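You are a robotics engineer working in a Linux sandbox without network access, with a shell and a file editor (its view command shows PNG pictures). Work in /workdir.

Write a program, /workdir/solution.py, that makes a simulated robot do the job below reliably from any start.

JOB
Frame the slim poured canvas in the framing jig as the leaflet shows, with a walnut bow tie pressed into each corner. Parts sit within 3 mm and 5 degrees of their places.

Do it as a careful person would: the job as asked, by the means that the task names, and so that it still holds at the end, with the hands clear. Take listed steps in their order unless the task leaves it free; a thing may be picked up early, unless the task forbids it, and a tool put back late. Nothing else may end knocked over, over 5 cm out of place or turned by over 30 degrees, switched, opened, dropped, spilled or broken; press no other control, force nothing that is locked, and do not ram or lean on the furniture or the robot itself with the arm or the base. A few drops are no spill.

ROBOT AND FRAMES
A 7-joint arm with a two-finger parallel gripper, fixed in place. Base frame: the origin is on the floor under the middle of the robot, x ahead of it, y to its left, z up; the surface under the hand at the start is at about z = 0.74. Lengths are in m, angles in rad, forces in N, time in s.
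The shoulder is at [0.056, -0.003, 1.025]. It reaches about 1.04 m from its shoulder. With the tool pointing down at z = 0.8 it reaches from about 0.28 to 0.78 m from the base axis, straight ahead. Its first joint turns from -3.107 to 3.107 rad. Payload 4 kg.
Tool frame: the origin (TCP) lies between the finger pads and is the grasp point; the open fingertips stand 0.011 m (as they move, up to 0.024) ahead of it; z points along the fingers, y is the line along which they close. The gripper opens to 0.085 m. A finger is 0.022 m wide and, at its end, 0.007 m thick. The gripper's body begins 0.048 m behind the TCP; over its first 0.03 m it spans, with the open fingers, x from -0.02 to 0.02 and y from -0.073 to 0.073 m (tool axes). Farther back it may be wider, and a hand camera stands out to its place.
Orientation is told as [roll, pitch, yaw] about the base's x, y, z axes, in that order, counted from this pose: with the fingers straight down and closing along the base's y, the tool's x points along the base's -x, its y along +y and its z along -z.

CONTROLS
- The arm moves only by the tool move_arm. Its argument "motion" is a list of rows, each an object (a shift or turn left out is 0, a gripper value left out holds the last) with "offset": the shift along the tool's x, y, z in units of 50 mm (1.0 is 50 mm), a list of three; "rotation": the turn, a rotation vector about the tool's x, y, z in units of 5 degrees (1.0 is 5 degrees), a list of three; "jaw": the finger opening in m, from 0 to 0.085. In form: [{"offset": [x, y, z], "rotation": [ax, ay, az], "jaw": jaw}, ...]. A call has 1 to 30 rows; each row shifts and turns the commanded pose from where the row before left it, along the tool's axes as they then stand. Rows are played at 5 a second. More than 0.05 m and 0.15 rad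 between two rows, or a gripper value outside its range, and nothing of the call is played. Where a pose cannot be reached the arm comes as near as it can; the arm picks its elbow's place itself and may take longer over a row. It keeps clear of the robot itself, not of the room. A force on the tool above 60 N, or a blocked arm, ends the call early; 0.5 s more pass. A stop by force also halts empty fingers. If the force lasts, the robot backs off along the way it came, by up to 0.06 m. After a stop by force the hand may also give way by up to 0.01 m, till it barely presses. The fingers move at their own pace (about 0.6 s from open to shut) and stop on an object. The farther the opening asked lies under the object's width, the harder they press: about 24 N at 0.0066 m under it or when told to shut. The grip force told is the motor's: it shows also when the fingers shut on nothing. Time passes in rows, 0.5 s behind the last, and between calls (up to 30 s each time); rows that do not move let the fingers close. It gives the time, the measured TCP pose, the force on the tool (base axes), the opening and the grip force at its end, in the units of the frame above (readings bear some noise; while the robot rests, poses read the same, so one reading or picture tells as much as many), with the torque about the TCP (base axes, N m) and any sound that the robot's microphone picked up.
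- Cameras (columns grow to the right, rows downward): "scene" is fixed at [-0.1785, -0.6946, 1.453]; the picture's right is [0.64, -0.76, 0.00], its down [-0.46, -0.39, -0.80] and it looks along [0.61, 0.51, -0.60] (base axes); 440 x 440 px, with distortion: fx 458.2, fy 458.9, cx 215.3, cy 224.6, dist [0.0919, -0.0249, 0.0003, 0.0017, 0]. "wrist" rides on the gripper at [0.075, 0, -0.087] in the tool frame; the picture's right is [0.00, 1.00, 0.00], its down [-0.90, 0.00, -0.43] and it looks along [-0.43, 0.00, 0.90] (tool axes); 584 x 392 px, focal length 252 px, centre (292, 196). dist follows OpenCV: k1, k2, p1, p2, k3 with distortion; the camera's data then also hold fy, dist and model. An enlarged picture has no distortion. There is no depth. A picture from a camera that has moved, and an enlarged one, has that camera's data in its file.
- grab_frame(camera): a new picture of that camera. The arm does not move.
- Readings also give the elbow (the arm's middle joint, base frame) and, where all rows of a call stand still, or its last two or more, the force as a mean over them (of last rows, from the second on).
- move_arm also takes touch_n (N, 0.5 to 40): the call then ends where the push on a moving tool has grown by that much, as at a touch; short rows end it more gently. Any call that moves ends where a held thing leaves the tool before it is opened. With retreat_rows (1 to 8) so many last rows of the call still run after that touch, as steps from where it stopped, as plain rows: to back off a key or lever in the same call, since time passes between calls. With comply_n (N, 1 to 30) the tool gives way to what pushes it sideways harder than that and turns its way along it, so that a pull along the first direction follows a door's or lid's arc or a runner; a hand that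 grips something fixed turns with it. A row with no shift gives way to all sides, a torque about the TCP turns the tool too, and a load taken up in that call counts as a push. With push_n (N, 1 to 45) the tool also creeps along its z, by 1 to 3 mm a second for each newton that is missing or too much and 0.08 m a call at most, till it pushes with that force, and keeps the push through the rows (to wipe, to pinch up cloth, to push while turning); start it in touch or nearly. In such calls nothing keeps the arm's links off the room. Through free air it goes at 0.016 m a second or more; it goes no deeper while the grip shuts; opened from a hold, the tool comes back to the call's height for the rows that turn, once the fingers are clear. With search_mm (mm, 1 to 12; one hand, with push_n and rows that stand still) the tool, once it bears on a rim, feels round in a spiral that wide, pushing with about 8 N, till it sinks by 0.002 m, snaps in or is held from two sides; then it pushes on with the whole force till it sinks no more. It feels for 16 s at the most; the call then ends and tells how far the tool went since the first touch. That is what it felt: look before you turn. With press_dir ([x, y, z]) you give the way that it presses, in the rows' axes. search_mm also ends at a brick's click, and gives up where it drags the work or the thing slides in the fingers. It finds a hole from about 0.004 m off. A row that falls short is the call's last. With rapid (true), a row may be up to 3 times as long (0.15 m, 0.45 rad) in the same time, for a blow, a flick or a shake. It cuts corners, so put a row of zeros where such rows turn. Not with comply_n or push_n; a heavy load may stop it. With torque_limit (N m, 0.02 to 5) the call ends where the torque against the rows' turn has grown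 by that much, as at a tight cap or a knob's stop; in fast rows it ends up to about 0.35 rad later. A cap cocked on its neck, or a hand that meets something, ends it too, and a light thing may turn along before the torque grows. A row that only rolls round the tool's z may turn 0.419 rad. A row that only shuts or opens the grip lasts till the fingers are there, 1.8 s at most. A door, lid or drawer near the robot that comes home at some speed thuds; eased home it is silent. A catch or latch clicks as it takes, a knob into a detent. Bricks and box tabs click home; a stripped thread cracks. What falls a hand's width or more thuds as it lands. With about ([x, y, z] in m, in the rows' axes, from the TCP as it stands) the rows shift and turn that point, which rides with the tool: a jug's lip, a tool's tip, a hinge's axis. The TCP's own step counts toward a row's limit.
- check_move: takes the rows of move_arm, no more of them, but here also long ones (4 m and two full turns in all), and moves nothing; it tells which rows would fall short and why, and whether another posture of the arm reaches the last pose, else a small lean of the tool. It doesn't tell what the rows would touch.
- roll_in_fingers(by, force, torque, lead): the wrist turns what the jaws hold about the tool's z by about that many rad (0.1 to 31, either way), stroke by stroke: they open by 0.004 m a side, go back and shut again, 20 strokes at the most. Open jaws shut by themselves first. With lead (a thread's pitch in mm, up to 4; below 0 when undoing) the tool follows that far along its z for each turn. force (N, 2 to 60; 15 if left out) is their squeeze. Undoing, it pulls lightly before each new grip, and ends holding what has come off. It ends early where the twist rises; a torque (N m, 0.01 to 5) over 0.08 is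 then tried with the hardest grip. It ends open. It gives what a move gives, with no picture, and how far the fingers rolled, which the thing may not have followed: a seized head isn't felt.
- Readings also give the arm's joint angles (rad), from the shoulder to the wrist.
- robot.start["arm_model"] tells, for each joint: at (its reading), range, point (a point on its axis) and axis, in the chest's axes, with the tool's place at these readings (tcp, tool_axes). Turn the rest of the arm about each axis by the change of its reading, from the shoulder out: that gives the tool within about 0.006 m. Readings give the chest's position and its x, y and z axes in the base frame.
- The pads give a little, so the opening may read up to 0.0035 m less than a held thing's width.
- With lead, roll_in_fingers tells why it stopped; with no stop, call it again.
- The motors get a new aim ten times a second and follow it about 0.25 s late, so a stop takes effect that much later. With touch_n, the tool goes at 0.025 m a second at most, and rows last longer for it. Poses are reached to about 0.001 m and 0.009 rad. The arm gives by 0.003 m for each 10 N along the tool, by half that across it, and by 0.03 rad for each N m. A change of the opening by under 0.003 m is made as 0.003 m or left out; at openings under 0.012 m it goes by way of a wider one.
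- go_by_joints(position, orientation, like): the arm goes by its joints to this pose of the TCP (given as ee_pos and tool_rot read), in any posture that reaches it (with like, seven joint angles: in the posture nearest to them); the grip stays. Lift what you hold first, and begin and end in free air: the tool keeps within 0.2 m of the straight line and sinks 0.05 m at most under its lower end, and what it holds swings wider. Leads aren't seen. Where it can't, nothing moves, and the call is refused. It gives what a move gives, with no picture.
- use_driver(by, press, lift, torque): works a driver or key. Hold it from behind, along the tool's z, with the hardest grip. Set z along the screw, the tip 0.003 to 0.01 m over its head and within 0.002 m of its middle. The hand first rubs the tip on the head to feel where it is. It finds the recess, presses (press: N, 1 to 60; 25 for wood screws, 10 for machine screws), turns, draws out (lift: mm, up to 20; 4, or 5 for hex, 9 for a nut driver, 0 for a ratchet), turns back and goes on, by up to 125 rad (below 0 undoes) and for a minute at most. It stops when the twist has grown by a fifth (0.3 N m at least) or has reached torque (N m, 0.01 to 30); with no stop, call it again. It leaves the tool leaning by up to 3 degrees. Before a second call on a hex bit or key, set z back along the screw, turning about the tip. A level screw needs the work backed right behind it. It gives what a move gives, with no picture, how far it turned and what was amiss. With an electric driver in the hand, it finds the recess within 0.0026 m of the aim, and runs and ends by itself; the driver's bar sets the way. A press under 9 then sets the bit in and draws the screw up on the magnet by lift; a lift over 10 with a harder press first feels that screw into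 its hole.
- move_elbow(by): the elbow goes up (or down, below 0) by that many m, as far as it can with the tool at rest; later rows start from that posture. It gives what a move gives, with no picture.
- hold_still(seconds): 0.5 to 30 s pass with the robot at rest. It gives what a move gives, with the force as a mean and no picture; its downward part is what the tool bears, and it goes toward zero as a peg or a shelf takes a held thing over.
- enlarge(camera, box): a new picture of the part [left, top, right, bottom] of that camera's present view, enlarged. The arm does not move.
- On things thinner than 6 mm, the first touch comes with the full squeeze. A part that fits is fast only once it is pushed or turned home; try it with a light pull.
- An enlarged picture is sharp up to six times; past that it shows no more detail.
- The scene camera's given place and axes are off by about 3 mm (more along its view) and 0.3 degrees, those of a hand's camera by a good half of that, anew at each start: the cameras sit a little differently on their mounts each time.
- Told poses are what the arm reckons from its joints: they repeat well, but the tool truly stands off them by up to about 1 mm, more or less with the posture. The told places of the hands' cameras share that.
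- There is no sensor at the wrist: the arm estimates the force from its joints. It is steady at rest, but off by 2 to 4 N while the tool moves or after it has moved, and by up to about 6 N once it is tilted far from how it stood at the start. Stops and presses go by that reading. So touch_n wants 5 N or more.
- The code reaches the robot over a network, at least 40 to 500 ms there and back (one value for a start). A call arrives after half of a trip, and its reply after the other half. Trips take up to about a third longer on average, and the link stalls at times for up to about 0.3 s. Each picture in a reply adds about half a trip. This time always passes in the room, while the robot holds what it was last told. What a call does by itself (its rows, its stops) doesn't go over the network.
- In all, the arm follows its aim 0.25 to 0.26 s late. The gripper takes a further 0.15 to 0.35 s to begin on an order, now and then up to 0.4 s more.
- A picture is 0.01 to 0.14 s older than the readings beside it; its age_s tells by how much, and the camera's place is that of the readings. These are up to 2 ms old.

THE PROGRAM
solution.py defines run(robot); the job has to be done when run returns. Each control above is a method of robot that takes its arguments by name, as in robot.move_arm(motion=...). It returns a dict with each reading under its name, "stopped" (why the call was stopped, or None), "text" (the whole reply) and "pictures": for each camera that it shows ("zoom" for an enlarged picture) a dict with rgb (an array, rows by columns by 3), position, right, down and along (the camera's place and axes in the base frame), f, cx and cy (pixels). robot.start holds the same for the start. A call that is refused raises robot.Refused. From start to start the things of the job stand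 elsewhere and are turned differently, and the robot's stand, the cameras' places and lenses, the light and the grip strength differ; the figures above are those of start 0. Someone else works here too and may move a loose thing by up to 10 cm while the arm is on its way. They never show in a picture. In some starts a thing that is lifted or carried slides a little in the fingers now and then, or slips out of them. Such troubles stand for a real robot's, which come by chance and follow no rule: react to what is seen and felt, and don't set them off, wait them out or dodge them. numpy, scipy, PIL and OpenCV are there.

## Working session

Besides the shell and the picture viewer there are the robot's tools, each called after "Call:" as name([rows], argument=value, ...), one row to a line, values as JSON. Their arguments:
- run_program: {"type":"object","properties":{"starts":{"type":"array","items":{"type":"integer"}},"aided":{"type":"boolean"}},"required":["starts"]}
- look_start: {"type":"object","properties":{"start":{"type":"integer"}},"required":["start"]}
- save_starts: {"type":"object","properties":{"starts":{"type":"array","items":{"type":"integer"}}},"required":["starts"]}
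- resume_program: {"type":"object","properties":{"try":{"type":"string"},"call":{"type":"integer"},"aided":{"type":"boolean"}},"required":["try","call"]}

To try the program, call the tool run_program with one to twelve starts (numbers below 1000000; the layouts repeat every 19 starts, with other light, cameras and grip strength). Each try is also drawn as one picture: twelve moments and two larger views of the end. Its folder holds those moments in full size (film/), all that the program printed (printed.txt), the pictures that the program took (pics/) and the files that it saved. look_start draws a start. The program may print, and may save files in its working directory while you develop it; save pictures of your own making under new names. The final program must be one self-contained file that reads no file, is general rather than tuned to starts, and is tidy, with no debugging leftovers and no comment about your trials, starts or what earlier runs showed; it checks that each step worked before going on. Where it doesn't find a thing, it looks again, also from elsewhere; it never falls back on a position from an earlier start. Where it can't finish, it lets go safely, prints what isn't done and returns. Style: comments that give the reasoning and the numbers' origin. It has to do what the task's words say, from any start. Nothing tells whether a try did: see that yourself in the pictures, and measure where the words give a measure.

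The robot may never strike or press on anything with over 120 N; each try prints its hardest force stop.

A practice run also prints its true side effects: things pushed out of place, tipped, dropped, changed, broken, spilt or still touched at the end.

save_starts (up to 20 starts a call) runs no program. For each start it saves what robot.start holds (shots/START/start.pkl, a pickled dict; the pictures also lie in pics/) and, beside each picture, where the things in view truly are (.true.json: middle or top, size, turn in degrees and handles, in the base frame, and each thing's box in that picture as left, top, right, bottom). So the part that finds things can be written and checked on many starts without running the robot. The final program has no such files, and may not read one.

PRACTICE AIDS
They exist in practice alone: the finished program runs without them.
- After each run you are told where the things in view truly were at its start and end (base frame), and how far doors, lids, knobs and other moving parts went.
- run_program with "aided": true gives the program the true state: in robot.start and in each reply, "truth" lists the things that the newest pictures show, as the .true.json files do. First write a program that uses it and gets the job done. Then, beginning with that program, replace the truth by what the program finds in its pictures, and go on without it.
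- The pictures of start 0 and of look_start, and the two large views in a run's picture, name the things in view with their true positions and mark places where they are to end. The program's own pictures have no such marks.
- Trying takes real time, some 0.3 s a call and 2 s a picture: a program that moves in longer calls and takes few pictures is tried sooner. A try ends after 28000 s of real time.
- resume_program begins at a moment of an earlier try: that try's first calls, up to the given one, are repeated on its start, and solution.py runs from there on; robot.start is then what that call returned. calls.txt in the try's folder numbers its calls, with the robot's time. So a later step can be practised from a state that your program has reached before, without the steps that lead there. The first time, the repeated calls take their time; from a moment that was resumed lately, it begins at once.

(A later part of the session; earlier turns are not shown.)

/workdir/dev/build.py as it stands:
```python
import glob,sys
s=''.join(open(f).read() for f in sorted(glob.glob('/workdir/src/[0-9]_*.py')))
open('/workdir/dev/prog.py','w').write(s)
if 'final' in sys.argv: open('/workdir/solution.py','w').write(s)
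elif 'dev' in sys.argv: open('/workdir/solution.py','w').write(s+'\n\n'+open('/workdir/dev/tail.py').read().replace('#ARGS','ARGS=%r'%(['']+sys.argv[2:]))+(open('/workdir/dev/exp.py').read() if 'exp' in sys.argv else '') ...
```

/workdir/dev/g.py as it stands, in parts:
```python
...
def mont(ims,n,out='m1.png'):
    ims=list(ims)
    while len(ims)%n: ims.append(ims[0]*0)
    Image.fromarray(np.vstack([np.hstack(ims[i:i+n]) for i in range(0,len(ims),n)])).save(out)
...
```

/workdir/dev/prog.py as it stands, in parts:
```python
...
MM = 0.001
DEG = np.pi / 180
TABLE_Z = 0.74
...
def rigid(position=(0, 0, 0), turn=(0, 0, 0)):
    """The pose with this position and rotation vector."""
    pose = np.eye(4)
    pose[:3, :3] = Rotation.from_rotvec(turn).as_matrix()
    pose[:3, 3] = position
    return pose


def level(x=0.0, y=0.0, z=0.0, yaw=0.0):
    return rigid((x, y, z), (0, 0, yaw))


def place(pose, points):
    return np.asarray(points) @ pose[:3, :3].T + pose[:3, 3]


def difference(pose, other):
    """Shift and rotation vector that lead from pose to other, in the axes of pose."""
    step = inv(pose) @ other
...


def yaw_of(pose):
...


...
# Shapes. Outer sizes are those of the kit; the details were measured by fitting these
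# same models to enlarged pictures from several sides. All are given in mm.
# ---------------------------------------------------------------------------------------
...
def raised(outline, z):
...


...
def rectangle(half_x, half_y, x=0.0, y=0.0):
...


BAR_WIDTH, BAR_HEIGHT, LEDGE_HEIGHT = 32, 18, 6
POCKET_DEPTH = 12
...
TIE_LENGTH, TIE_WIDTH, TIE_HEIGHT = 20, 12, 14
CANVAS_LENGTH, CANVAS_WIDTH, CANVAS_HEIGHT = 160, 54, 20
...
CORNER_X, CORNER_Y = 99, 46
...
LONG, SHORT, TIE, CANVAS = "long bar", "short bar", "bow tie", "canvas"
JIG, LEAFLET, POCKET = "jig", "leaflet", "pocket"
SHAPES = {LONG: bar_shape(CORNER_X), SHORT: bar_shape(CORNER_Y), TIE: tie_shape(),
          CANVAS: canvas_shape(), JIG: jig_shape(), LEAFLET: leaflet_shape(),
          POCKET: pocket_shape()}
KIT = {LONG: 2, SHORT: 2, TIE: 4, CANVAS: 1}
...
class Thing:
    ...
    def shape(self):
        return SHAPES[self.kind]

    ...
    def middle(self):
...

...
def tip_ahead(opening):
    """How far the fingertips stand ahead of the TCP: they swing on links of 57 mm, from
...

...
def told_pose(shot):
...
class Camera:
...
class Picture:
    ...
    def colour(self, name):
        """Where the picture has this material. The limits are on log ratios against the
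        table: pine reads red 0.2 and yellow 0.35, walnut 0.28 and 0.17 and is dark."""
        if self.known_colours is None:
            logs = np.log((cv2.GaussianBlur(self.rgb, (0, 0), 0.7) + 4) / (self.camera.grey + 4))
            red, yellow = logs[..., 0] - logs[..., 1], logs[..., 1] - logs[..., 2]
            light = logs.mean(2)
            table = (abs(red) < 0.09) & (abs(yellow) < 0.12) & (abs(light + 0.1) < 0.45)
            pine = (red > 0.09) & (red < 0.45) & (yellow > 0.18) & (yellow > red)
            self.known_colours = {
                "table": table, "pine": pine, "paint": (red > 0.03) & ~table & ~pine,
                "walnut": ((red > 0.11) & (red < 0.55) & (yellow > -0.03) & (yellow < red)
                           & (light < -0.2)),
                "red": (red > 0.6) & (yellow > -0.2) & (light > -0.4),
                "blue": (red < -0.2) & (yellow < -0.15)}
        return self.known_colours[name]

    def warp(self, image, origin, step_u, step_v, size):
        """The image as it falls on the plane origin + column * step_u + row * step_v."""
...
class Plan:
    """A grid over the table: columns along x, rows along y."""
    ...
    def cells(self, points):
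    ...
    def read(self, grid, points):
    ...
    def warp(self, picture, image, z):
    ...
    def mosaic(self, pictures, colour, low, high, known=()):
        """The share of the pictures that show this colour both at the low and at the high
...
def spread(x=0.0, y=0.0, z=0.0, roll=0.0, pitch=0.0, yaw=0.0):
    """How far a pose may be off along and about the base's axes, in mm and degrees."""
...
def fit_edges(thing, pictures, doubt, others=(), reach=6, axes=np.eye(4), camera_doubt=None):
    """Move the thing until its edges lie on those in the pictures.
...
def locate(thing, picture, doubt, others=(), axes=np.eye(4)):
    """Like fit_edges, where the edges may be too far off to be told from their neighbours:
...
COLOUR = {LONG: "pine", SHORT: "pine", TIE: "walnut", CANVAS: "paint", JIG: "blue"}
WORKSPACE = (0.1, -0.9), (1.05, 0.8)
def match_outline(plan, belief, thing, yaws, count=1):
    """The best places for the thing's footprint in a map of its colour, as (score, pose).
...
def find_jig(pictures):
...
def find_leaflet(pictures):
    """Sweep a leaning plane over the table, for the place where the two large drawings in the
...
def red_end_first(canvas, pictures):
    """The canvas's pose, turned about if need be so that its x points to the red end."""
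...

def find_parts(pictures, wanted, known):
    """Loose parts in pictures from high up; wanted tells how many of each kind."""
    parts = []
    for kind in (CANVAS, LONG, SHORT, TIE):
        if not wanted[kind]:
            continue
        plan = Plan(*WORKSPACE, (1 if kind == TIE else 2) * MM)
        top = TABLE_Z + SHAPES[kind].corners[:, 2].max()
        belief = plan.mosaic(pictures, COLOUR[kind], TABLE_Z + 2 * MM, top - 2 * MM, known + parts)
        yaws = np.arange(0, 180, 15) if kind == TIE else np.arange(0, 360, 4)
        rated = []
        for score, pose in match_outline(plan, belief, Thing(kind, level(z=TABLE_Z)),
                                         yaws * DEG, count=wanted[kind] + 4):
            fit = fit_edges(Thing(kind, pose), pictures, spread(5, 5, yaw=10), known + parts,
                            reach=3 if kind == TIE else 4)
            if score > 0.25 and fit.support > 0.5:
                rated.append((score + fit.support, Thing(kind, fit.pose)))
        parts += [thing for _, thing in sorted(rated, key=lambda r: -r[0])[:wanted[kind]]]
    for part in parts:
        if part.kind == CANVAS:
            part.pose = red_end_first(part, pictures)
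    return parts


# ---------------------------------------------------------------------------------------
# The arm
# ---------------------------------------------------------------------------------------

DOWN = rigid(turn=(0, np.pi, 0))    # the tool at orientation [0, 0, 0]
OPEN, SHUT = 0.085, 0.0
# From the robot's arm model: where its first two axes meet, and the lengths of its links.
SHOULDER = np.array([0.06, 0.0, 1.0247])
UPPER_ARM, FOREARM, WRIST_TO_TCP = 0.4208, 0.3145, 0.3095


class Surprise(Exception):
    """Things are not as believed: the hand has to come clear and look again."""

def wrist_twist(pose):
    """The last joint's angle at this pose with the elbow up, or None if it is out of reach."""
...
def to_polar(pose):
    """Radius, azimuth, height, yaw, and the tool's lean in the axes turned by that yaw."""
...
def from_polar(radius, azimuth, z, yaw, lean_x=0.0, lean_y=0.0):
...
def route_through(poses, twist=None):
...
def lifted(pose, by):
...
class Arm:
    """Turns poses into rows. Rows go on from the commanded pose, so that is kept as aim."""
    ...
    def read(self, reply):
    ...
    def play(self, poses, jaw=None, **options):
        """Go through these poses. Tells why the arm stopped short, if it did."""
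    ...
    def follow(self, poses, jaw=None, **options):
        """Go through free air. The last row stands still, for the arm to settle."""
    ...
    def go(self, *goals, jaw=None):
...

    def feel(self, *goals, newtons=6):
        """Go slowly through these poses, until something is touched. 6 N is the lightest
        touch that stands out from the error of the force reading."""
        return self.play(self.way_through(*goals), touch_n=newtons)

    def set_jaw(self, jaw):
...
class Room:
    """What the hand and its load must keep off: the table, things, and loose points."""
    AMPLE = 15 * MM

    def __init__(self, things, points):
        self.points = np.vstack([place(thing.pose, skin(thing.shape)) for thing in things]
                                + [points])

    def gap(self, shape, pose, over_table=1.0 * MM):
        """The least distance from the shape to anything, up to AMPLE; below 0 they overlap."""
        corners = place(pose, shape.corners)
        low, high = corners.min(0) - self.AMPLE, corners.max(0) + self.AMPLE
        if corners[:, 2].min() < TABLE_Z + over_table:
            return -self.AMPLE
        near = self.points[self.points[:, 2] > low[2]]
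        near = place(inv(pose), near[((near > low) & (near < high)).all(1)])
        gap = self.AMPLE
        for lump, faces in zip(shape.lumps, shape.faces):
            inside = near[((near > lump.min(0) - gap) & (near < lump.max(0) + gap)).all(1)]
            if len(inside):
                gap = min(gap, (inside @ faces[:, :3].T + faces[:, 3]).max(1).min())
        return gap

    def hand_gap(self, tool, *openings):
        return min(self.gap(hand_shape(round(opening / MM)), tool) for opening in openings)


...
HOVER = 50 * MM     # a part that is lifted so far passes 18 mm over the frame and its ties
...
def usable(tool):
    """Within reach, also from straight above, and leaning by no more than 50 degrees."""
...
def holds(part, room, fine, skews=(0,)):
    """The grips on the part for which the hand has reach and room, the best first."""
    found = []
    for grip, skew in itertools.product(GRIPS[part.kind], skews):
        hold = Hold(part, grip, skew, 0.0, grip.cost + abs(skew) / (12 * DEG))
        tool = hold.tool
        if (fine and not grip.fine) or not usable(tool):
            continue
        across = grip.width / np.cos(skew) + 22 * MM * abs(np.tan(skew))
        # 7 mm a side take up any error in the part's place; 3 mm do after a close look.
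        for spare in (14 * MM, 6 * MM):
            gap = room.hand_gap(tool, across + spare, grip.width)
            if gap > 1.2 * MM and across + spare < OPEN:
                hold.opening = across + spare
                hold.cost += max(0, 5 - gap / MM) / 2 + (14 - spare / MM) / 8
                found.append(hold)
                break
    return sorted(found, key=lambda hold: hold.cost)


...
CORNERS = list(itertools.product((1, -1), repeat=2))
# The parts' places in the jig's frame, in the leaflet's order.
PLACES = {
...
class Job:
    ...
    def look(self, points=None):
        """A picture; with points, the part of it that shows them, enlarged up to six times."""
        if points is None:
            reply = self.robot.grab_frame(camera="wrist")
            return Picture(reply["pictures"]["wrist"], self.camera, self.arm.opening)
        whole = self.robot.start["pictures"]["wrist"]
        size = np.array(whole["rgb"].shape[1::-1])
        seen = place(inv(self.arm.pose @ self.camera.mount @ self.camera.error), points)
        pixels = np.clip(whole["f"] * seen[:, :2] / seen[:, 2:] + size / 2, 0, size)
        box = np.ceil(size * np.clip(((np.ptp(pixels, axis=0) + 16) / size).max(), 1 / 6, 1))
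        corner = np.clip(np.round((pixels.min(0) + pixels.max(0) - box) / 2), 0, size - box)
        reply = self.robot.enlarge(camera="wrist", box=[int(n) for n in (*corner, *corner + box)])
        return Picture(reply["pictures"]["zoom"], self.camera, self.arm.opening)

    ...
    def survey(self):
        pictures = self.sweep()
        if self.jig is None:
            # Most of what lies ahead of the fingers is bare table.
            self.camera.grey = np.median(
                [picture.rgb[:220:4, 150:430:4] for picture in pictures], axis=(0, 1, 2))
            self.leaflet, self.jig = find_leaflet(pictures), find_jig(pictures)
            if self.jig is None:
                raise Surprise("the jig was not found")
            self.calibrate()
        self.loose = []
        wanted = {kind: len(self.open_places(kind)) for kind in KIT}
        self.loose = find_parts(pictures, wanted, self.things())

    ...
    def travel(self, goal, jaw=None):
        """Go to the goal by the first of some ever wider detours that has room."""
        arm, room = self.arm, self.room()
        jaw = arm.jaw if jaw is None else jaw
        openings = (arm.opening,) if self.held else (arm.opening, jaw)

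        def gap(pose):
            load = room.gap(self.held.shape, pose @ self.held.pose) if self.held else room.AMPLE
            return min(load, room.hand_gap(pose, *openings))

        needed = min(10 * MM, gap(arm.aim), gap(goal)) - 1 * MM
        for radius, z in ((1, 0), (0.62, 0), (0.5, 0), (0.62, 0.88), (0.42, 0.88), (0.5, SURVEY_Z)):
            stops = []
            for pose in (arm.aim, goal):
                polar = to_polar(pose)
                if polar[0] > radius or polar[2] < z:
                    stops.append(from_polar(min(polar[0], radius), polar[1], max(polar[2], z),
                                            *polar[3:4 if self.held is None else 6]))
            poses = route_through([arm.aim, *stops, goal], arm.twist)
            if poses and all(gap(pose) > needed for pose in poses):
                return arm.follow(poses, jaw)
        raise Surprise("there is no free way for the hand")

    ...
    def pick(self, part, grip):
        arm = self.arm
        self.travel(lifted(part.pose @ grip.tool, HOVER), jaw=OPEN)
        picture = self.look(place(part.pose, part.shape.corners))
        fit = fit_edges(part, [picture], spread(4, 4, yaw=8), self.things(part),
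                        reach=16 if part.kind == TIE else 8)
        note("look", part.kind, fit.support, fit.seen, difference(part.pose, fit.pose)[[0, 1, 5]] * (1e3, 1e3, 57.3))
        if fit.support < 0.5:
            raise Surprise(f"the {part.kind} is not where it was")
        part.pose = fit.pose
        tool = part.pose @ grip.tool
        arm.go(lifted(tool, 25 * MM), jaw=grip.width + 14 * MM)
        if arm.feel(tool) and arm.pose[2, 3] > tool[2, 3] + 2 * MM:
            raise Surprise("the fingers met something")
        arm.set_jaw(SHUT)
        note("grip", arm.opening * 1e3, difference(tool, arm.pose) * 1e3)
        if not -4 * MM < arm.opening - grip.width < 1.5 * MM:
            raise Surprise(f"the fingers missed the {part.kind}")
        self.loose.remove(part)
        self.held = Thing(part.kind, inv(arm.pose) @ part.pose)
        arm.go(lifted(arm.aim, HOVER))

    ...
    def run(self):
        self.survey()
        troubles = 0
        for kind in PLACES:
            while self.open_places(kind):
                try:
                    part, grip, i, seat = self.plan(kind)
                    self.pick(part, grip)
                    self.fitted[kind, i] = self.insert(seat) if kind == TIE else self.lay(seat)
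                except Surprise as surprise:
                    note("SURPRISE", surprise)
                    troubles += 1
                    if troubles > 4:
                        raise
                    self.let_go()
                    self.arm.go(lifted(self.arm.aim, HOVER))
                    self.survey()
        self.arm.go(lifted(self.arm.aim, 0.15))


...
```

```bash
cd /workdir && python - <<'E'
s=open('src/4_room.py').read()
s=s.replace("    AMPLE = 15 * MM","    AMPLE = 25 * MM")
s=s.replace('''        across = grip.width / np.cos(skew)''','''        if skew and room.gap(part.shape, tool @ inv(grip.tool), over_table=-1) < 0:
            continue
        across = grip.width / np.cos(skew)''')
open('src/4_room.py','w').write(s)
s=open('src/2_vision.py').read()
a=s.index('def find_parts')
s=s[:a]+'''def find_parts(pictures, wanted, known):
    """Parts that lie on the table, in pictures from high up; wanted tells how many of each kind."""
    parts = []
    # Real parts score at least 0.6, 0.8, 0.77 and 0.33; other wood and paint stay below these.
    for kind, least in ((CANVAS, 0.42), (LONG, 0.62), (SHORT, 0.68), (TIE, 0.25)):
        if not wanted[kind]:
            continue
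        plan = Plan(*WORKSPACE, (1 if kind == TIE else 2) * MM)
        top = TABLE_Z + SHAPES[kind].corners[:, 2].max()
        belief = plan.mosaic(pictures, COLOUR[kind], TABLE_Z + 2 * MM, top - 2 * MM, known + parts)
        yaws = np.arange(0, 180, 15) if kind == TIE else np.arange(0, 360, 4)
        rated = []
        for score, pose in match_outline(plan, belief, Thing(kind, level(z=TABLE_Z)),
                                         yaws * DEG, count=wanted[kind] + 3):
            if score > least:
                fit = fit_edges(Thing(kind, pose), pictures, spread(5, 5, yaw=10), known + parts,
                                reach=3 if kind == TIE else 4)
                rated += [(score + fit.support, Thing(kind, fit.pose))] * (fit.support > 0.5)
        parts += [thing for _, thing in sorted(rated, key=lambda r: -r[0])[:wanted[kind]]]
    for part in parts:
        if part.kind == CANVAS:
            part.pose = red_end_first(part, pictures)
    return parts


def find_clutter(pictures, known):
    """Points in other people's things. Their height can't be told from above, so whatever
    stands out from the table is taken as 70 mm high; flat paint splashes drop out, because the
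    pictures don't agree on them 15 mm up."""
    plan = Plan(*WORKSPACE, 3 * MM)
    standing = (plan.mosaic(pictures, "other", TABLE_Z, TABLE_Z + 15 * MM, known) > 0.8)
    standing = ndimage.binary_opening(standing, np.ones((4, 4)))
    rows, columns = np.nonzero(standing)
    return np.array([(*plan.point(column, row), TABLE_Z + z * MM)
                     for row, column in zip(rows, columns)
                     for z in (25, 48, 70)]).reshape(-1, 3)
'''
s=s.replace('"table": table, "pine"','"other": ~table, "pine"')
open('src/2_vision.py','w').write(s)
E
cat > src/5_job.py <<'E'


# ---------------------------------------------------------------------------------------
# The job
# ---------------------------------------------------------------------------------------

# The parts' places in the jig's frame, in the leaflet's order.
PLACES = {
    LONG: [level(0, -CORNER_Y * MM), level(0, CORNER_Y * MM, yaw=np.pi)],
    SHORT: [level(CORNER_X * MM, yaw=np.pi / 2), level(-CORNER_X * MM, yaw=-np.pi / 2)],
    TIE: [level(i * CORNER_X * MM, j * CORNER_Y * MM, (BAR_HEIGHT - POCKET_DEPTH) * MM,
                -i * j * np.pi / 4) for i, j in itertools.product((1, -1), repeat=2)],
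    CANVAS: [level(z=LEDGE_HEIGHT * MM)]}
SURVEY_Z = 1.08     # the fingertips pass 6 cm over the leaflet
RIM = POCKET_DEPTH * MM
UPSIDE_DOWN = rigid((0, 0, TIE_HEIGHT * MM), (np.pi, 0, 0))


def note(*a):
    pass


def misfit(thing, pose):
    """How far the thing's corners are from where they would be at this pose, at the most."""
    return norm(place(thing.pose, thing.shape.corners) - place(pose, thing.shape.corners),
                axis=1).max()


def d6(a, b):
    return difference(a, b) * np.repeat([1e3, 57.3], 3)


@dataclass
class Move:
    hold: Hold
    goal: np.ndarray    # where the part is to go
    number: int = None  # of its place in the jig; None if it goes to a spot on the table


class Job:
    def __init__(self, robot):
        self.robot, self.arm = robot, Arm(robot)
        mount = inv(self.arm.pose) @ told_pose(robot.start["pictures"]["wrist"])
        self.camera = Camera(mount, np.eye(4), None)
        self.jig = self.leaflet = None
        self.loose, self.clutter = [], np.zeros((0, 3))
        self.fitted = {}    # (kind, number of the place): the part in it
        self.held = None    # a Thing whose pose is in the tool frame
        self.on_table = []  # points where things have been seen to lie
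        self.sweeps = 0

    def things(self, but=None):
        everything = [self.jig, self.leaflet, *self.fitted.values(), *self.loose]
        return [thing for thing in everything if thing is not None and thing is not but]

    def room(self, but=None):
        return Room(self.things(but), self.clutter)

    def open_places(self, kind):
        return [i for i in range(KIT[kind]) if (kind, i) not in self.fitted]

    # ----- Looking -----

    def look(self, points=None):
        """A picture; with points, the part of it that shows them, enlarged up to six times."""
        if points is None:
            shot = self.robot.grab_frame(camera="wrist")["pictures"]["wrist"]
            return Picture(shot, self.camera, self.arm.opening)
        whole = self.robot.start["pictures"]["wrist"]
        size = np.array(whole["rgb"].shape[1::-1])
        seen = place(inv(self.arm.pose @ self.camera.mount @ self.camera.error), points)
        pixels = np.clip(whole["f"] * seen[:, :2] / seen[:, 2:] + size / 2, 0, size)
        box = np.ceil(size * np.clip(((np.ptp(pixels, axis=0) + 16) / size).max(), 1 / 6, 1))
        corner = np.clip(np.round((pixels.min(0) + pixels.max(0) - box) / 2), 0, size - box)
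        reply = self.robot.enlarge(camera="wrist", box=[int(n) for n in (*corner, *corner + box)])
        return Picture(reply["pictures"]["zoom"], self.camera, self.arm.opening)

    def look_at(self, thing):
        return self.look(place(thing.pose, thing.shape.corners))

    def sweep(self):
        """Pictures from an arc over the whole reach, the camera looking along the arc. Each
        sweep takes another radius than the last, to see what that one could not."""
        arm = self.arm
        radius = (0.5, 0.56, 0.44)[self.sweeps % 3]
        self.sweeps += 1
        side = 1 if arm.twist > 0 else -1
        # The camera looks back under the hand, so the arc is set off against that way.
        azimuths = (np.arange(-60, 61, 15) + 12 * side) * DEG
        here = to_polar(arm.aim)
        self.travel(from_polar(min(here[0], radius), here[1], SURVEY_Z, here[3]), jaw=OPEN)
        pictures = []
        for azimuth in azimuths[::-1] if here[1] > 0 else azimuths:
            arm.go(from_polar(radius, azimuth, SURVEY_Z, azimuth + np.pi + side * np.pi / 2))
            if not pictures:
                arm.read(self.robot.move_elbow(by=0.3))
            pictures.append(self.look())
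        return pictures

    def round_the_jig(self):
        """Pictures of the jig with the hand turned three ways."""
        x, y = self.jig.pose[:2, 3] - SHOULDER[:2]
        radius, azimuth = np.hypot(x, y), np.arctan2(y, x)
        pictures = []
        for twist in np.array([90, 0, -90]) * DEG * (1 if self.arm.twist > 0 else -1):
            self.travel(from_polar(radius, azimuth, TABLE_Z + 0.18, azimuth + np.pi + twist), OPEN)
            pictures.append(self.look())
        return pictures

    def survey(self):
        pictures = self.sweep()
        self.loose = []
        if self.camera.grey is None:
            # Most of what lies ahead of the fingers is bare table.
            self.camera.grey = np.median(
                [picture.rgb[:220:4, 150:430:4] for picture in pictures], axis=(0, 1, 2))
        self.leaflet = self.leaflet or find_leaflet(pictures)
        if self.jig is None:
            self.jig = find_jig(pictures)
            if self.jig is None:
                raise Surprise("the jig was not found")
            # As the hand turns, the camera's mounting error turns with it, but the jig does not.
            fit = fit_edges(self.jig, self.round_the_jig(), spread(5, 5, yaw=2), reach=8,
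                            camera_doubt=spread(3, 3, 3, 0.3, 0.3, 0.3))
            note("calib", fit.support, difference(np.eye(4), self.camera.error) * 1e3, fit.pose[:2, 3] * 1e3, yaw_of(fit.pose) / DEG)
            self.jig.pose = fit.pose
        wanted = {kind: len(self.open_places(kind)) for kind in KIT}
        self.loose = find_parts(pictures, wanted, self.things())
        self.clutter = find_clutter(pictures, self.things())
        self.on_table += [point[:2] for thing in self.things()
                          for point in place(thing.pose, thing.shape.corners)]
        note("survey", len(self.clutter), *[f"{p.kind[0]}{p.middle[:2].round(3)}" for p in self.loose])

    # ----- Planning -----

    def fitting_moves(self, part, room):
        """The ways to take the part straight to one of its open places, with their costs."""
        for hold, number in itertools.product(holds(part, room, fine=True),
                                              self.open_places(part.kind)):
            for turn in (0, np.pi) if part.kind == TIE else (0,):
                goal = self.jig.pose @ PLACES[part.kind][number] @ level(yaw=turn)
                tool = goal @ hold.grip.tool
                if usable(tool) and room.hand_gap(lifted(tool, 20 * MM), hold.opening) > 3 * MM:
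                    yield hold.cost + abs(wrist_twist(tool)) / 10, Move(hold, goal, number)

    def free_spot(self, held, start, room):
        """A pose on the table to which the hand can bring the held part from start, and from
        which it can be taken to its place. A table is convex, so all between things is table."""
        table = ConvexHull(self.on_table).equations
        here = to_polar(start)
        spots = sorted(
            itertools.product(np.arange(0.34, 0.69, 0.035), here[1] + np.arange(-8, 9) * 0.07,
                              np.arange(-12, 12) * 15 * DEG),
            key=lambda s: np.hypot(s[0] - here[0], (s[1] - here[1]) * s[0]) + 0.04 * abs(s[2]))
        tips = [np.eye(4)]
        if held.kind == TIE:
            # A tie is the same upside down, and it rights itself from a lean of 15 degrees.
            tips = [rigid(turn=held.pose[1, :3] * lean * DEG) for lean in (0, 15, -15)]
            tips += [UPSIDE_DOWN @ tip for tip in tips]
        for tip in tips:
            tool = tip @ inv(held.pose)
            if tool[2, 2] > -np.cos(50 * DEG):
                continue
            lowest = place(tip, held.shape.corners)[:, 2].min()
            for radius, azimuth, turn in spots:
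                x, y = from_polar(radius, azimuth, 0, 0)[:2, 3]
                frame = level(x, y, TABLE_Z - lowest, here[3] + turn - to_polar(tool)[3])
                lying = Thing(held.kind, level(x, y, TABLE_Z, yaw_of(frame @ tip)))
                if ((table @ (x, y, 1)).max() < 0 and usable(frame @ tool)
                        and room.gap(lying.shape, lying.pose, over_table=-1) >= room.AMPLE
                        and room.hand_gap(frame @ tool, self.width(held) + 12 * MM) > 5 * MM
                        and self.way(start, lifted(frame @ tool, HOVER), held, room, self.width(held))
                        and any(cost < 1.2 for cost, _ in self.fitting_moves(lying, room))):
                    return frame @ tip
        return None

    @staticmethod
    def width(held):
        if held.kind == TIE:
            return np.ptp(place(held.pose, held.shape.corners)[:, 1])
        return (CANVAS_WIDTH if held.kind == CANVAS else BAR_WIDTH) * MM

    def plan(self, kind):
        """The next move toward fitting a part of this kind."""
        parts = [part for part in self.loose if part.kind == kind]
        if not parts:
            raise Surprise(f"a {kind} was not found")
        moves = [move for part in parts for move in self.fitting_moves(part, self.room(but=part))]
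        if moves:
            return min(moves, key=lambda move: move[0])[1]
        # A part that lies too far, too near or awkwardly is first laid where it is easy to take.
        # Failing that, one that lies in its way is.
        neighbours = [other for other in self.loose if other not in parts and any(
            Room([part], np.zeros((0, 3))).gap(other.shape, other.pose, -1) < 20 * MM
            for part in parts)]
        for group, skew in itertools.product((parts, neighbours), (0, 15, 30, 45)):
            for part in group:
                room = self.room(but=part)
                for hold in holds(part, room, False, {skew * DEG, -skew * DEG})[:8]:
                    spot = self.free_spot(Thing(part.kind, inv(hold.grip.tool)),
                                          lifted(hold.tool, HOVER), room)
                    if spot is not None:
                        return Move(hold, spot)
        raise Surprise(f"the hand can't get at a {kind}")

    @staticmethod
    def way(start, goal, held, room, *openings, twist=None):
        """Poses from start to goal by the first of some ever wider detours that has room."""
        def gap(pose):
            load = room.gap(held.shape, pose @ held.pose, -1) if held else room.AMPLE
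            return min(load, room.hand_gap(pose, *openings))

        needed = min(12 * MM, gap(start), gap(goal)) - 1 * MM
        for radius, z in ((1, 0), (0.62, 0), (0.5, 0), (0.62, 0.88), (0.42, 0.88), (0.5, SURVEY_Z)):
            stops = []
            for pose in (start, goal):
                polar = to_polar(pose)
                if polar[0] > radius or polar[2] < z:
                    stops.append(from_polar(min(polar[0], radius), polar[1], max(polar[2], z),
                                            *polar[3:6 if held else 4]))
            poses = route_through([start, *stops, goal], twist)
            if poses and all(gap(pose) > needed for pose in poses):
                return poses
        return None

    # ----- Handling -----

    def travel(self, goal, jaw=None):
        arm = self.arm
        poses = self.way(arm.aim, goal, self.held, self.room(), arm.opening,
                         arm.opening if jaw is None else jaw, twist=arm.twist)
        if poses is None:
            raise Surprise("there is no free way for the hand")
        arm.follow(poses, jaw)

    def carrying(self, pose):
        """The tool's pose when the held part is at this one."""
        return pose @ inv(self.held.pose)

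    def held_off(self, pose):
        """Where the held part is, in the axes of this pose."""
        return difference(pose, self.arm.pose @ self.held.pose)

    def refit(self, part):
        fit = locate(part, self.look_at(part), spread(3, 3, yaw=8 if part.kind == TIE else 2),
                     self.things(but=part))
        note("look", part.kind, fit.support, fit.seen, d6(part.pose, fit.pose)[[0, 1, 5]])
        if fit.support < 0.55:
            raise Surprise(f"the {part.kind} is not where it was")
        moved, part.pose = misfit(part, fit.pose), fit.pose
        return moved

    def pick(self, hold):
        """Take the part; False if a closer look shows that the grip has to be planned again."""
        arm, part, grip = self.arm, hold.part, hold.grip
        self.travel(lifted(hold.tool, HOVER), jaw=OPEN)
        if self.refit(part) > 4 * MM or not usable(hold.tool):
            return False
        arm.go(lifted(hold.tool, HOVER - 10 * MM), jaw=hold.opening)
        if arm.feel(lifted(hold.tool, 25 * MM), hold.tool) and arm.pose[2, 3] > hold.tool[2, 3] + 2 * MM:
            raise Surprise("the fingers met something")
        self.refit(part)
        arm.set_jaw(SHUT)
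        note("grip", arm.opening * 1e3, d6(hold.tool, arm.pose))
        if not -4 * MM < arm.opening - grip.width < 1.5 * MM:
            raise Surprise(f"the fingers missed the {part.kind}")
        # The pads centre and square the part; along them it stays where it lay.
        off = difference(arm.pose, hold.tool) * (1, 0, 1, 0, 1, 0)
        self.held = Thing(part.kind, rigid(off[:3], off[3:]) @ inv(grip.tool))
        self.loose.remove(part)
        arm.go(lifted(arm.aim, HOVER))
        return True

    def measure_held(self, picture):
        """Fit the part in the fingers. Its height there is known from the pick, better than a
        picture tells it, unless it has slid; then a freer fit is clearly the better one."""
        held = Thing(self.held.kind, picture.tool @ self.held.pose)
        tie = held.kind == TIE
        tight, free = (locate(held, picture, doubt, axes=picture.tool) for doubt in (
            spread(2 if tie else 6, 0.7, 0.05, 0.3, 1 if tie else 0.3, 0.7),
            spread(3 if tie else 6, 0.7, 2, 0.3, 6 if tie else 4, 0.7)))
        fit = free if free.support > tight.support + 0.12 else tight
        note("held", tight.support, free.support, fit.seen, d6(held.pose, fit.pose))
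        if fit.support < 0.45:
            raise Surprise(f"the {held.kind} has shifted in the fingers")
        self.held.pose = inv(picture.tool) @ fit.pose
        return Thing(held.kind, fit.pose)

    def let_go(self):
        self.arm.set_jaw(min(self.arm.opening + 12 * MM, OPEN))
        self.held = None

    def set_down(self, spot):
        arm, kind = self.arm, self.held.kind
        self.travel(self.carrying(lifted(spot, HOVER)))
        why = arm.feel(self.carrying(lifted(spot, -4 * MM)))
        note("down", str(why)[:20], self.held_off(spot)[:3] * 1e3)
        self.let_go()
        arm.go(lifted(arm.aim, HOVER))
        self.loose.append(Thing(kind, level(*spot[:2, 3], TABLE_Z, yaw_of(spot))))

    def lay(self, goal):
        """Lay a bar or the canvas into the jig."""
        arm, kind = self.arm, self.held.kind
        self.travel(self.carrying(lifted(goal, 38 * MM)))
        picture = self.look()
        held = self.measure_held(picture)
        # The jig is measured in the same picture, which cancels the arm's and camera's errors.
        jig = fit_edges(self.jig, [picture], spread(1.5, 1.5, yaw=0.3),
                        self.things(but=self.jig) + [held], reach=4)
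        target = jig.pose @ inv(self.jig.pose) @ goal
        # A short bar keeps clear of the long bars' mitres by coming down 2 mm outside its place,
        # and follows the slope of the stops inward.
        way = [(2, 24), (2, 9), (0.8, 5), (0.3, 2)] if kind == SHORT else [(0, 24)]
        way = [self.carrying(target @ level(y=-y * MM, z=z * MM)) for y, z in way + [(way[-1][0], -5)]]
        for attempt in range(3):
            arm.settle(way[0])
            why = arm.feel(*way[1:], newtons=7)
            note("laid", str(why)[:20], d6(target, arm.pose @ self.held.pose), arm.force)
            if self.held_off(target)[2] < 2 * MM:
                break
            arm.go(lifted(arm.aim, 24 * MM - self.held_off(target)[2]))
        else:
            raise Surprise(f"the {kind} does not go into its place")
        self.let_go()
        arm.go(lifted(arm.aim, 30 * MM), lifted(arm.aim, HOVER))
        arm.set_jaw(OPEN)
        part = Thing(kind, target)
        fit = locate(part, self.look(), spread(2, 2, 0.3, 0.5, 1, 1), self.things())
        note("check", fit.support, fit.seen, d6(target, fit.pose))
        if fit.support < 0.55 or misfit(part, fit.pose) > 4 * MM:
            raise Surprise(f"the {kind} does not lie in its place")
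        return part

    def find_pocket(self, goal):
        """The middle between the two bars' half pockets, seen together with the held tie."""
        arm = self.arm
        picture = self.look(np.vstack([place(arm.pose @ self.held.pose, self.held.shape.corners),
                                       place(goal, raised(rectangle(0.014, 0.008), RIM))]))
        held = self.measure_held(picture)
        halves = [locate(Thing(POCKET, goal @ level(yaw=yaw)), picture, spread(1.2, 1.2), [held])
                  for yaw in (0, np.pi)]
        note(" halves", *[x for h in halves for x in (h.support, d6(goal, h.pose)[:2])])
        if min(half.support for half in halves) < 0.5:
            raise Surprise("a pocket can't be seen")
        return goal @ rigid(np.mean([difference(goal, half.pose)[:3] for half in halves], axis=0))

    def insert(self, goal):
        """Set a tie into its pocket as deep as the fingers allow, and press it home."""
        arm = self.arm
        self.travel(self.carrying(lifted(goal, RIM + 22 * MM)))
        target = self.find_pocket(goal)
        # The chamfer catches 0.6 mm. The picture is least sure along the camera's view, so a tie
        # that lands on the rim is tried again, step by step, to either side that way.
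        ahead = -np.r_[arm.aim[:2, 0], 0]
        for shift in (0.3, 0.9, -0.3, 1.5, -0.9, 0.6, 0, 2.1, -1.5):
            above = level(*ahead * shift * MM) @ lifted(target, RIM + 2 * MM)
            arm.settle(self.carrying(above))
            before = self.held_off(target)
            why = arm.feel(lifted(arm.aim, -4 * MM), lifted(arm.aim, -8.5 * MM), newtons=12)
            off = self.held_off(target)
            sign = np.sign(ahead @ target[:3, 1])
            note("  peck", shift, before[:2] * 1e3 * sign, off[:2] * 1e3 * sign, (off[2] - RIM) * 1e3, arm.force, str(why)[:20])
            if off[2] < RIM - 3.5 * MM:
                break
            arm.go(lifted(arm.aim, RIM + 4 * MM - place(inv(target), (arm.aim @ self.held.pose)[:3, 3])[2]))
        else:
            raise Surprise("a bow tie does not go into its pocket")
        yaw = to_polar(arm.aim)[3]
        self.let_go()
        arm.go(lifted(arm.aim, 15 * MM))
        arm.set_jaw(SHUT)
        top = level(*target[:3, 3], yaw) @ level(z=TIE_HEIGHT * MM + tip_ahead(SHUT)) @ DOWN
        arm.go(lifted(top, 10 * MM))
        for newtons in (25, 45):
            why = arm.feel(lifted(top, -newtons / 2 * MM), newtons=min(newtons, 40))
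            note("  press", newtons, str(why)[:20], (arm.pose[2, 3] - top[2, 3]) * 1e3, arm.force)
            if arm.pose[2, 3] < top[2, 3] + 1.2 * MM:
                break
        arm.go(lifted(top, 15 * MM), lifted(top, 30 * MM))
        arm.set_jaw(OPEN)
        part = Thing(TIE, target)
        fit = locate(part, self.look_at(part), spread(1, 1, 0.1, yaw=1), self.things())
        note("check", fit.support, fit.seen, d6(target, fit.pose))
        return part

    def make(self, move):
        kind = move.hold.part.kind
        note("MOVE", kind, move.number, move.hold.part.middle[:2] * 1e3, "->", move.goal[:2, 3] * 1e3, "skew", move.hold.skew / DEG, "lean", np.arccos(-move.hold.tool[2, 2]) / DEG, "cost", move.hold.cost)
        if not self.pick(move.hold):
            return
        if move.number is None:
            self.set_down(move.goal)
        else:
            part = self.insert(move.goal) if kind == TIE else self.lay(move.goal)
            self.fitted[kind, move.number] = part

    def clear_hand(self):
        """Set down what is still held, and rise clear of everything."""
        arm = self.arm
        arm.play([arm.aim] * 3)
        if self.held and arm.opening > self.width(self.held) - 5 * MM:
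            arm.go(lifted(arm.aim, max(0, TABLE_Z + 0.09 - arm.aim[2, 3])))
            spot = self.free_spot(self.held, arm.aim, self.room())
            if spot is not None:
                return self.set_down(spot)
        self.let_go()
        arm.go(lifted(arm.aim, max(0, TABLE_Z + 0.09 - arm.aim[2, 3])))

    def run(self):
        troubles, sure = 0, False
        for kind in PLACES:
            while self.open_places(kind) and troubles < 5:
                try:
                    if not sure:
                        self.survey()
                        sure = True
                    self.make(self.plan(kind))
                except Surprise as surprise:
                    note("SURPRISE", surprise)
                    troubles, sure = troubles + 1, False
                    self.clear_hand()
        self.travel(from_polar(0.45, *to_polar(self.arm.aim)[1:2], 1.0, to_polar(self.arm.aim)[3]))
        print("fitted", len(self.fitted), "troubles", troubles)


def run(robot):
    Job(robot).run()
E
python - <<'E'
s=open('/workdir/src/3_arm.py').read()
s=s.replace('''    def feel(self''','''    def settle(self, goal):
        """Come down to the goal, again and again until the hand stands within 0.3 mm of it."""
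        lags = [np.zeros(2)]
        for attempt in range(4):
            aim = level(*-np.mean(lags[attempt > 0:], axis=0)) @ goal
            self.go(lifted(aim, 2 * MM), aim)
            if norm(self.pose[:2, 3] - goal[:2, 3]) < 0.3 * MM:
                return
            lags.append(self.pose[:2, 3] - self.aim[:2, 3])

    def feel(self''')
open('/workdir/src/3_arm.py','w').write(s)
E
python dev/build.py dev; cat > dev/t_plan2.py <<'E'
import sys,time; sys.path.insert(0,'dev')
from t_find import *
import prog
ims=[]
for s in map(int,sys.argv[1:]):
    P=load(s); J=Job.__new__(Job); J.fitted={}; J.held=None
    J.jig,J.leaflet=find_jig(P),find_leaflet(P); J.loose=[]; J.loose=find_parts(P,KIT,J.things()); J.clutter=find_clutter(P,J.things())
    J.on_table=[q[:2] for t in J.things() for q in place(t.pose,t.shape.corners)]
    plan=Plan(*WORKSPACE,.003); im=np.dstack([sum(plan.warp(p,p.rgb[...,c]*p.clear,.75) for p in P)/np.maximum(.5,sum(plan.warp(p,p.clear,.75) for p in P)) for c in range(3)]).astype('u1').copy()
    for c in plan.cells(J.clutter).round().astype(int): im[c[1],c[0]]=(255,0,255)
    o=[len(J.loose)]; t0=time.time()
    for kind in PLACES:
        for it in range(12):
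            if not J.open_places(kind): break
            try: m=J.plan(kind)
            except Surprise as e: o.append(str(e)); break
            part=m.hold.part; J.loose.remove(part)
            if m.number is None:
                o.append(f"{part.kind} skew{m.hold.skew/DEG:.0f} lean{np.arccos(-m.hold.tool[2,2])/DEG:.0f} c{m.hold.cost:.1f}"); J.loose.append(Thing(part.kind,level(*m.goal[:2,3],TABLE_Z,yaw_of(m.goal))))
                cv2.arrowedLine(im,*[tuple(plan.cells(x).astype(int)) for x in (part.middle,m.goal[:3,3])],(255,255,0),1)
            else:
                if m.hold.cost>.8: o.append(f'({part.kind} c{m.hold.cost:.1f})')
                if not J.way(lifted(m.hold.tool,HOVER),lifted(m.goal,.038)@m.hold.grip.tool,Thing(kind,inv(m.hold.grip.tool)),J.room(),m.hold.grip.width): o.append('NOWAY '+kind)
                J.fitted[kind,m.number]=Thing(kind,m.goal)
    print(s,o,round(time.time()-t0),flush=True); ims.append(np.rot90(im[:, ::-1].transpose(1,0,2)[:, ::-1],0).copy())
g.mont(ims,3)
E
python dev/t_plan2.py 0 1 2 3 4 5 6 7 8 9 10 11
```

```text
Traceback (most recent call last):
  File "/workdir/dev/t_plan2.py", line 7, in <module>
    J.jig,J.leaflet=find_jig(P),find_leaflet(P); J.loose=[]; J.loose=find_parts(P,KIT,J.things()); J.clutter=find_clutter(P,J.things())
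                                                                     ~~~~~~~~~~^^^^^^^^^^^^^^^^^^
  File "/workdir/dev/prog.py", line 641, in find_parts
    rated += [(score + fit.support, Thing(kind, fit.pose))] * (fit.support > 0.5)
             ~~~~~~~~~~~~~~~~~~~~~~~~~~~~~~~~~~~~~~~~~~~~~~~^~~~~~~~~~~~~~~~~~~~~
TypeError: can't multiply sequence by non-int of type 'numpy.bool'
```

View /workdir/m1.png

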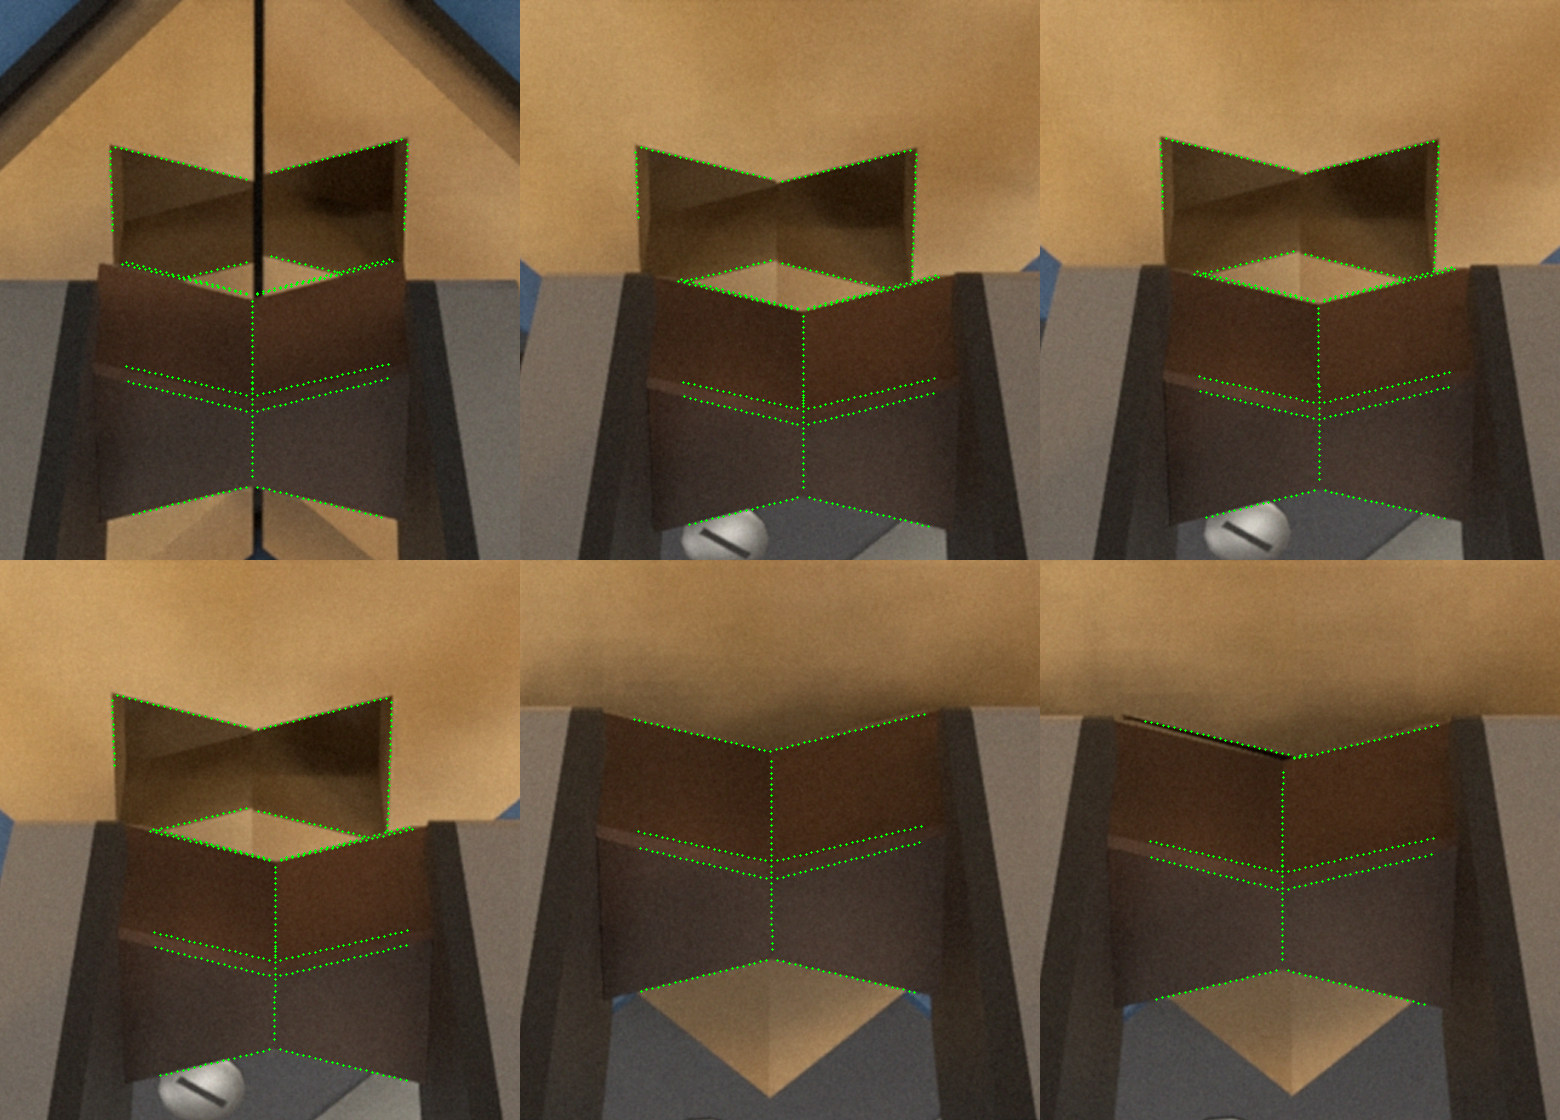

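```bash
cd /workdir; ls; ls dev src; wc -l src/*
```

```text
dev
m1.png
m2.png
m3.png
m4.png
mont.py
pics
runs
shots
solution.py
src
start0
dev:
barfit.py
build.py
exp.py
g.py
jig0.npy
jigfit.py
leaf.py
lg.py
prog.py
t_can.py
t_can2.py
t_find.py
t_leaf.py
t_plan.py
t_plan2.py
t_pocket.py
t_pocket2.py
tail.py
tiefit.py

src:
1_shapes.py
2_vision.py
3_arm.py
4_room.py
5_job.py
  241 src/1_shapes.py
  418 src/2_vision.py
  155 src/3_arm.py
  140 src/4_room.py
  428 src/5_job.py
 1382 total
```

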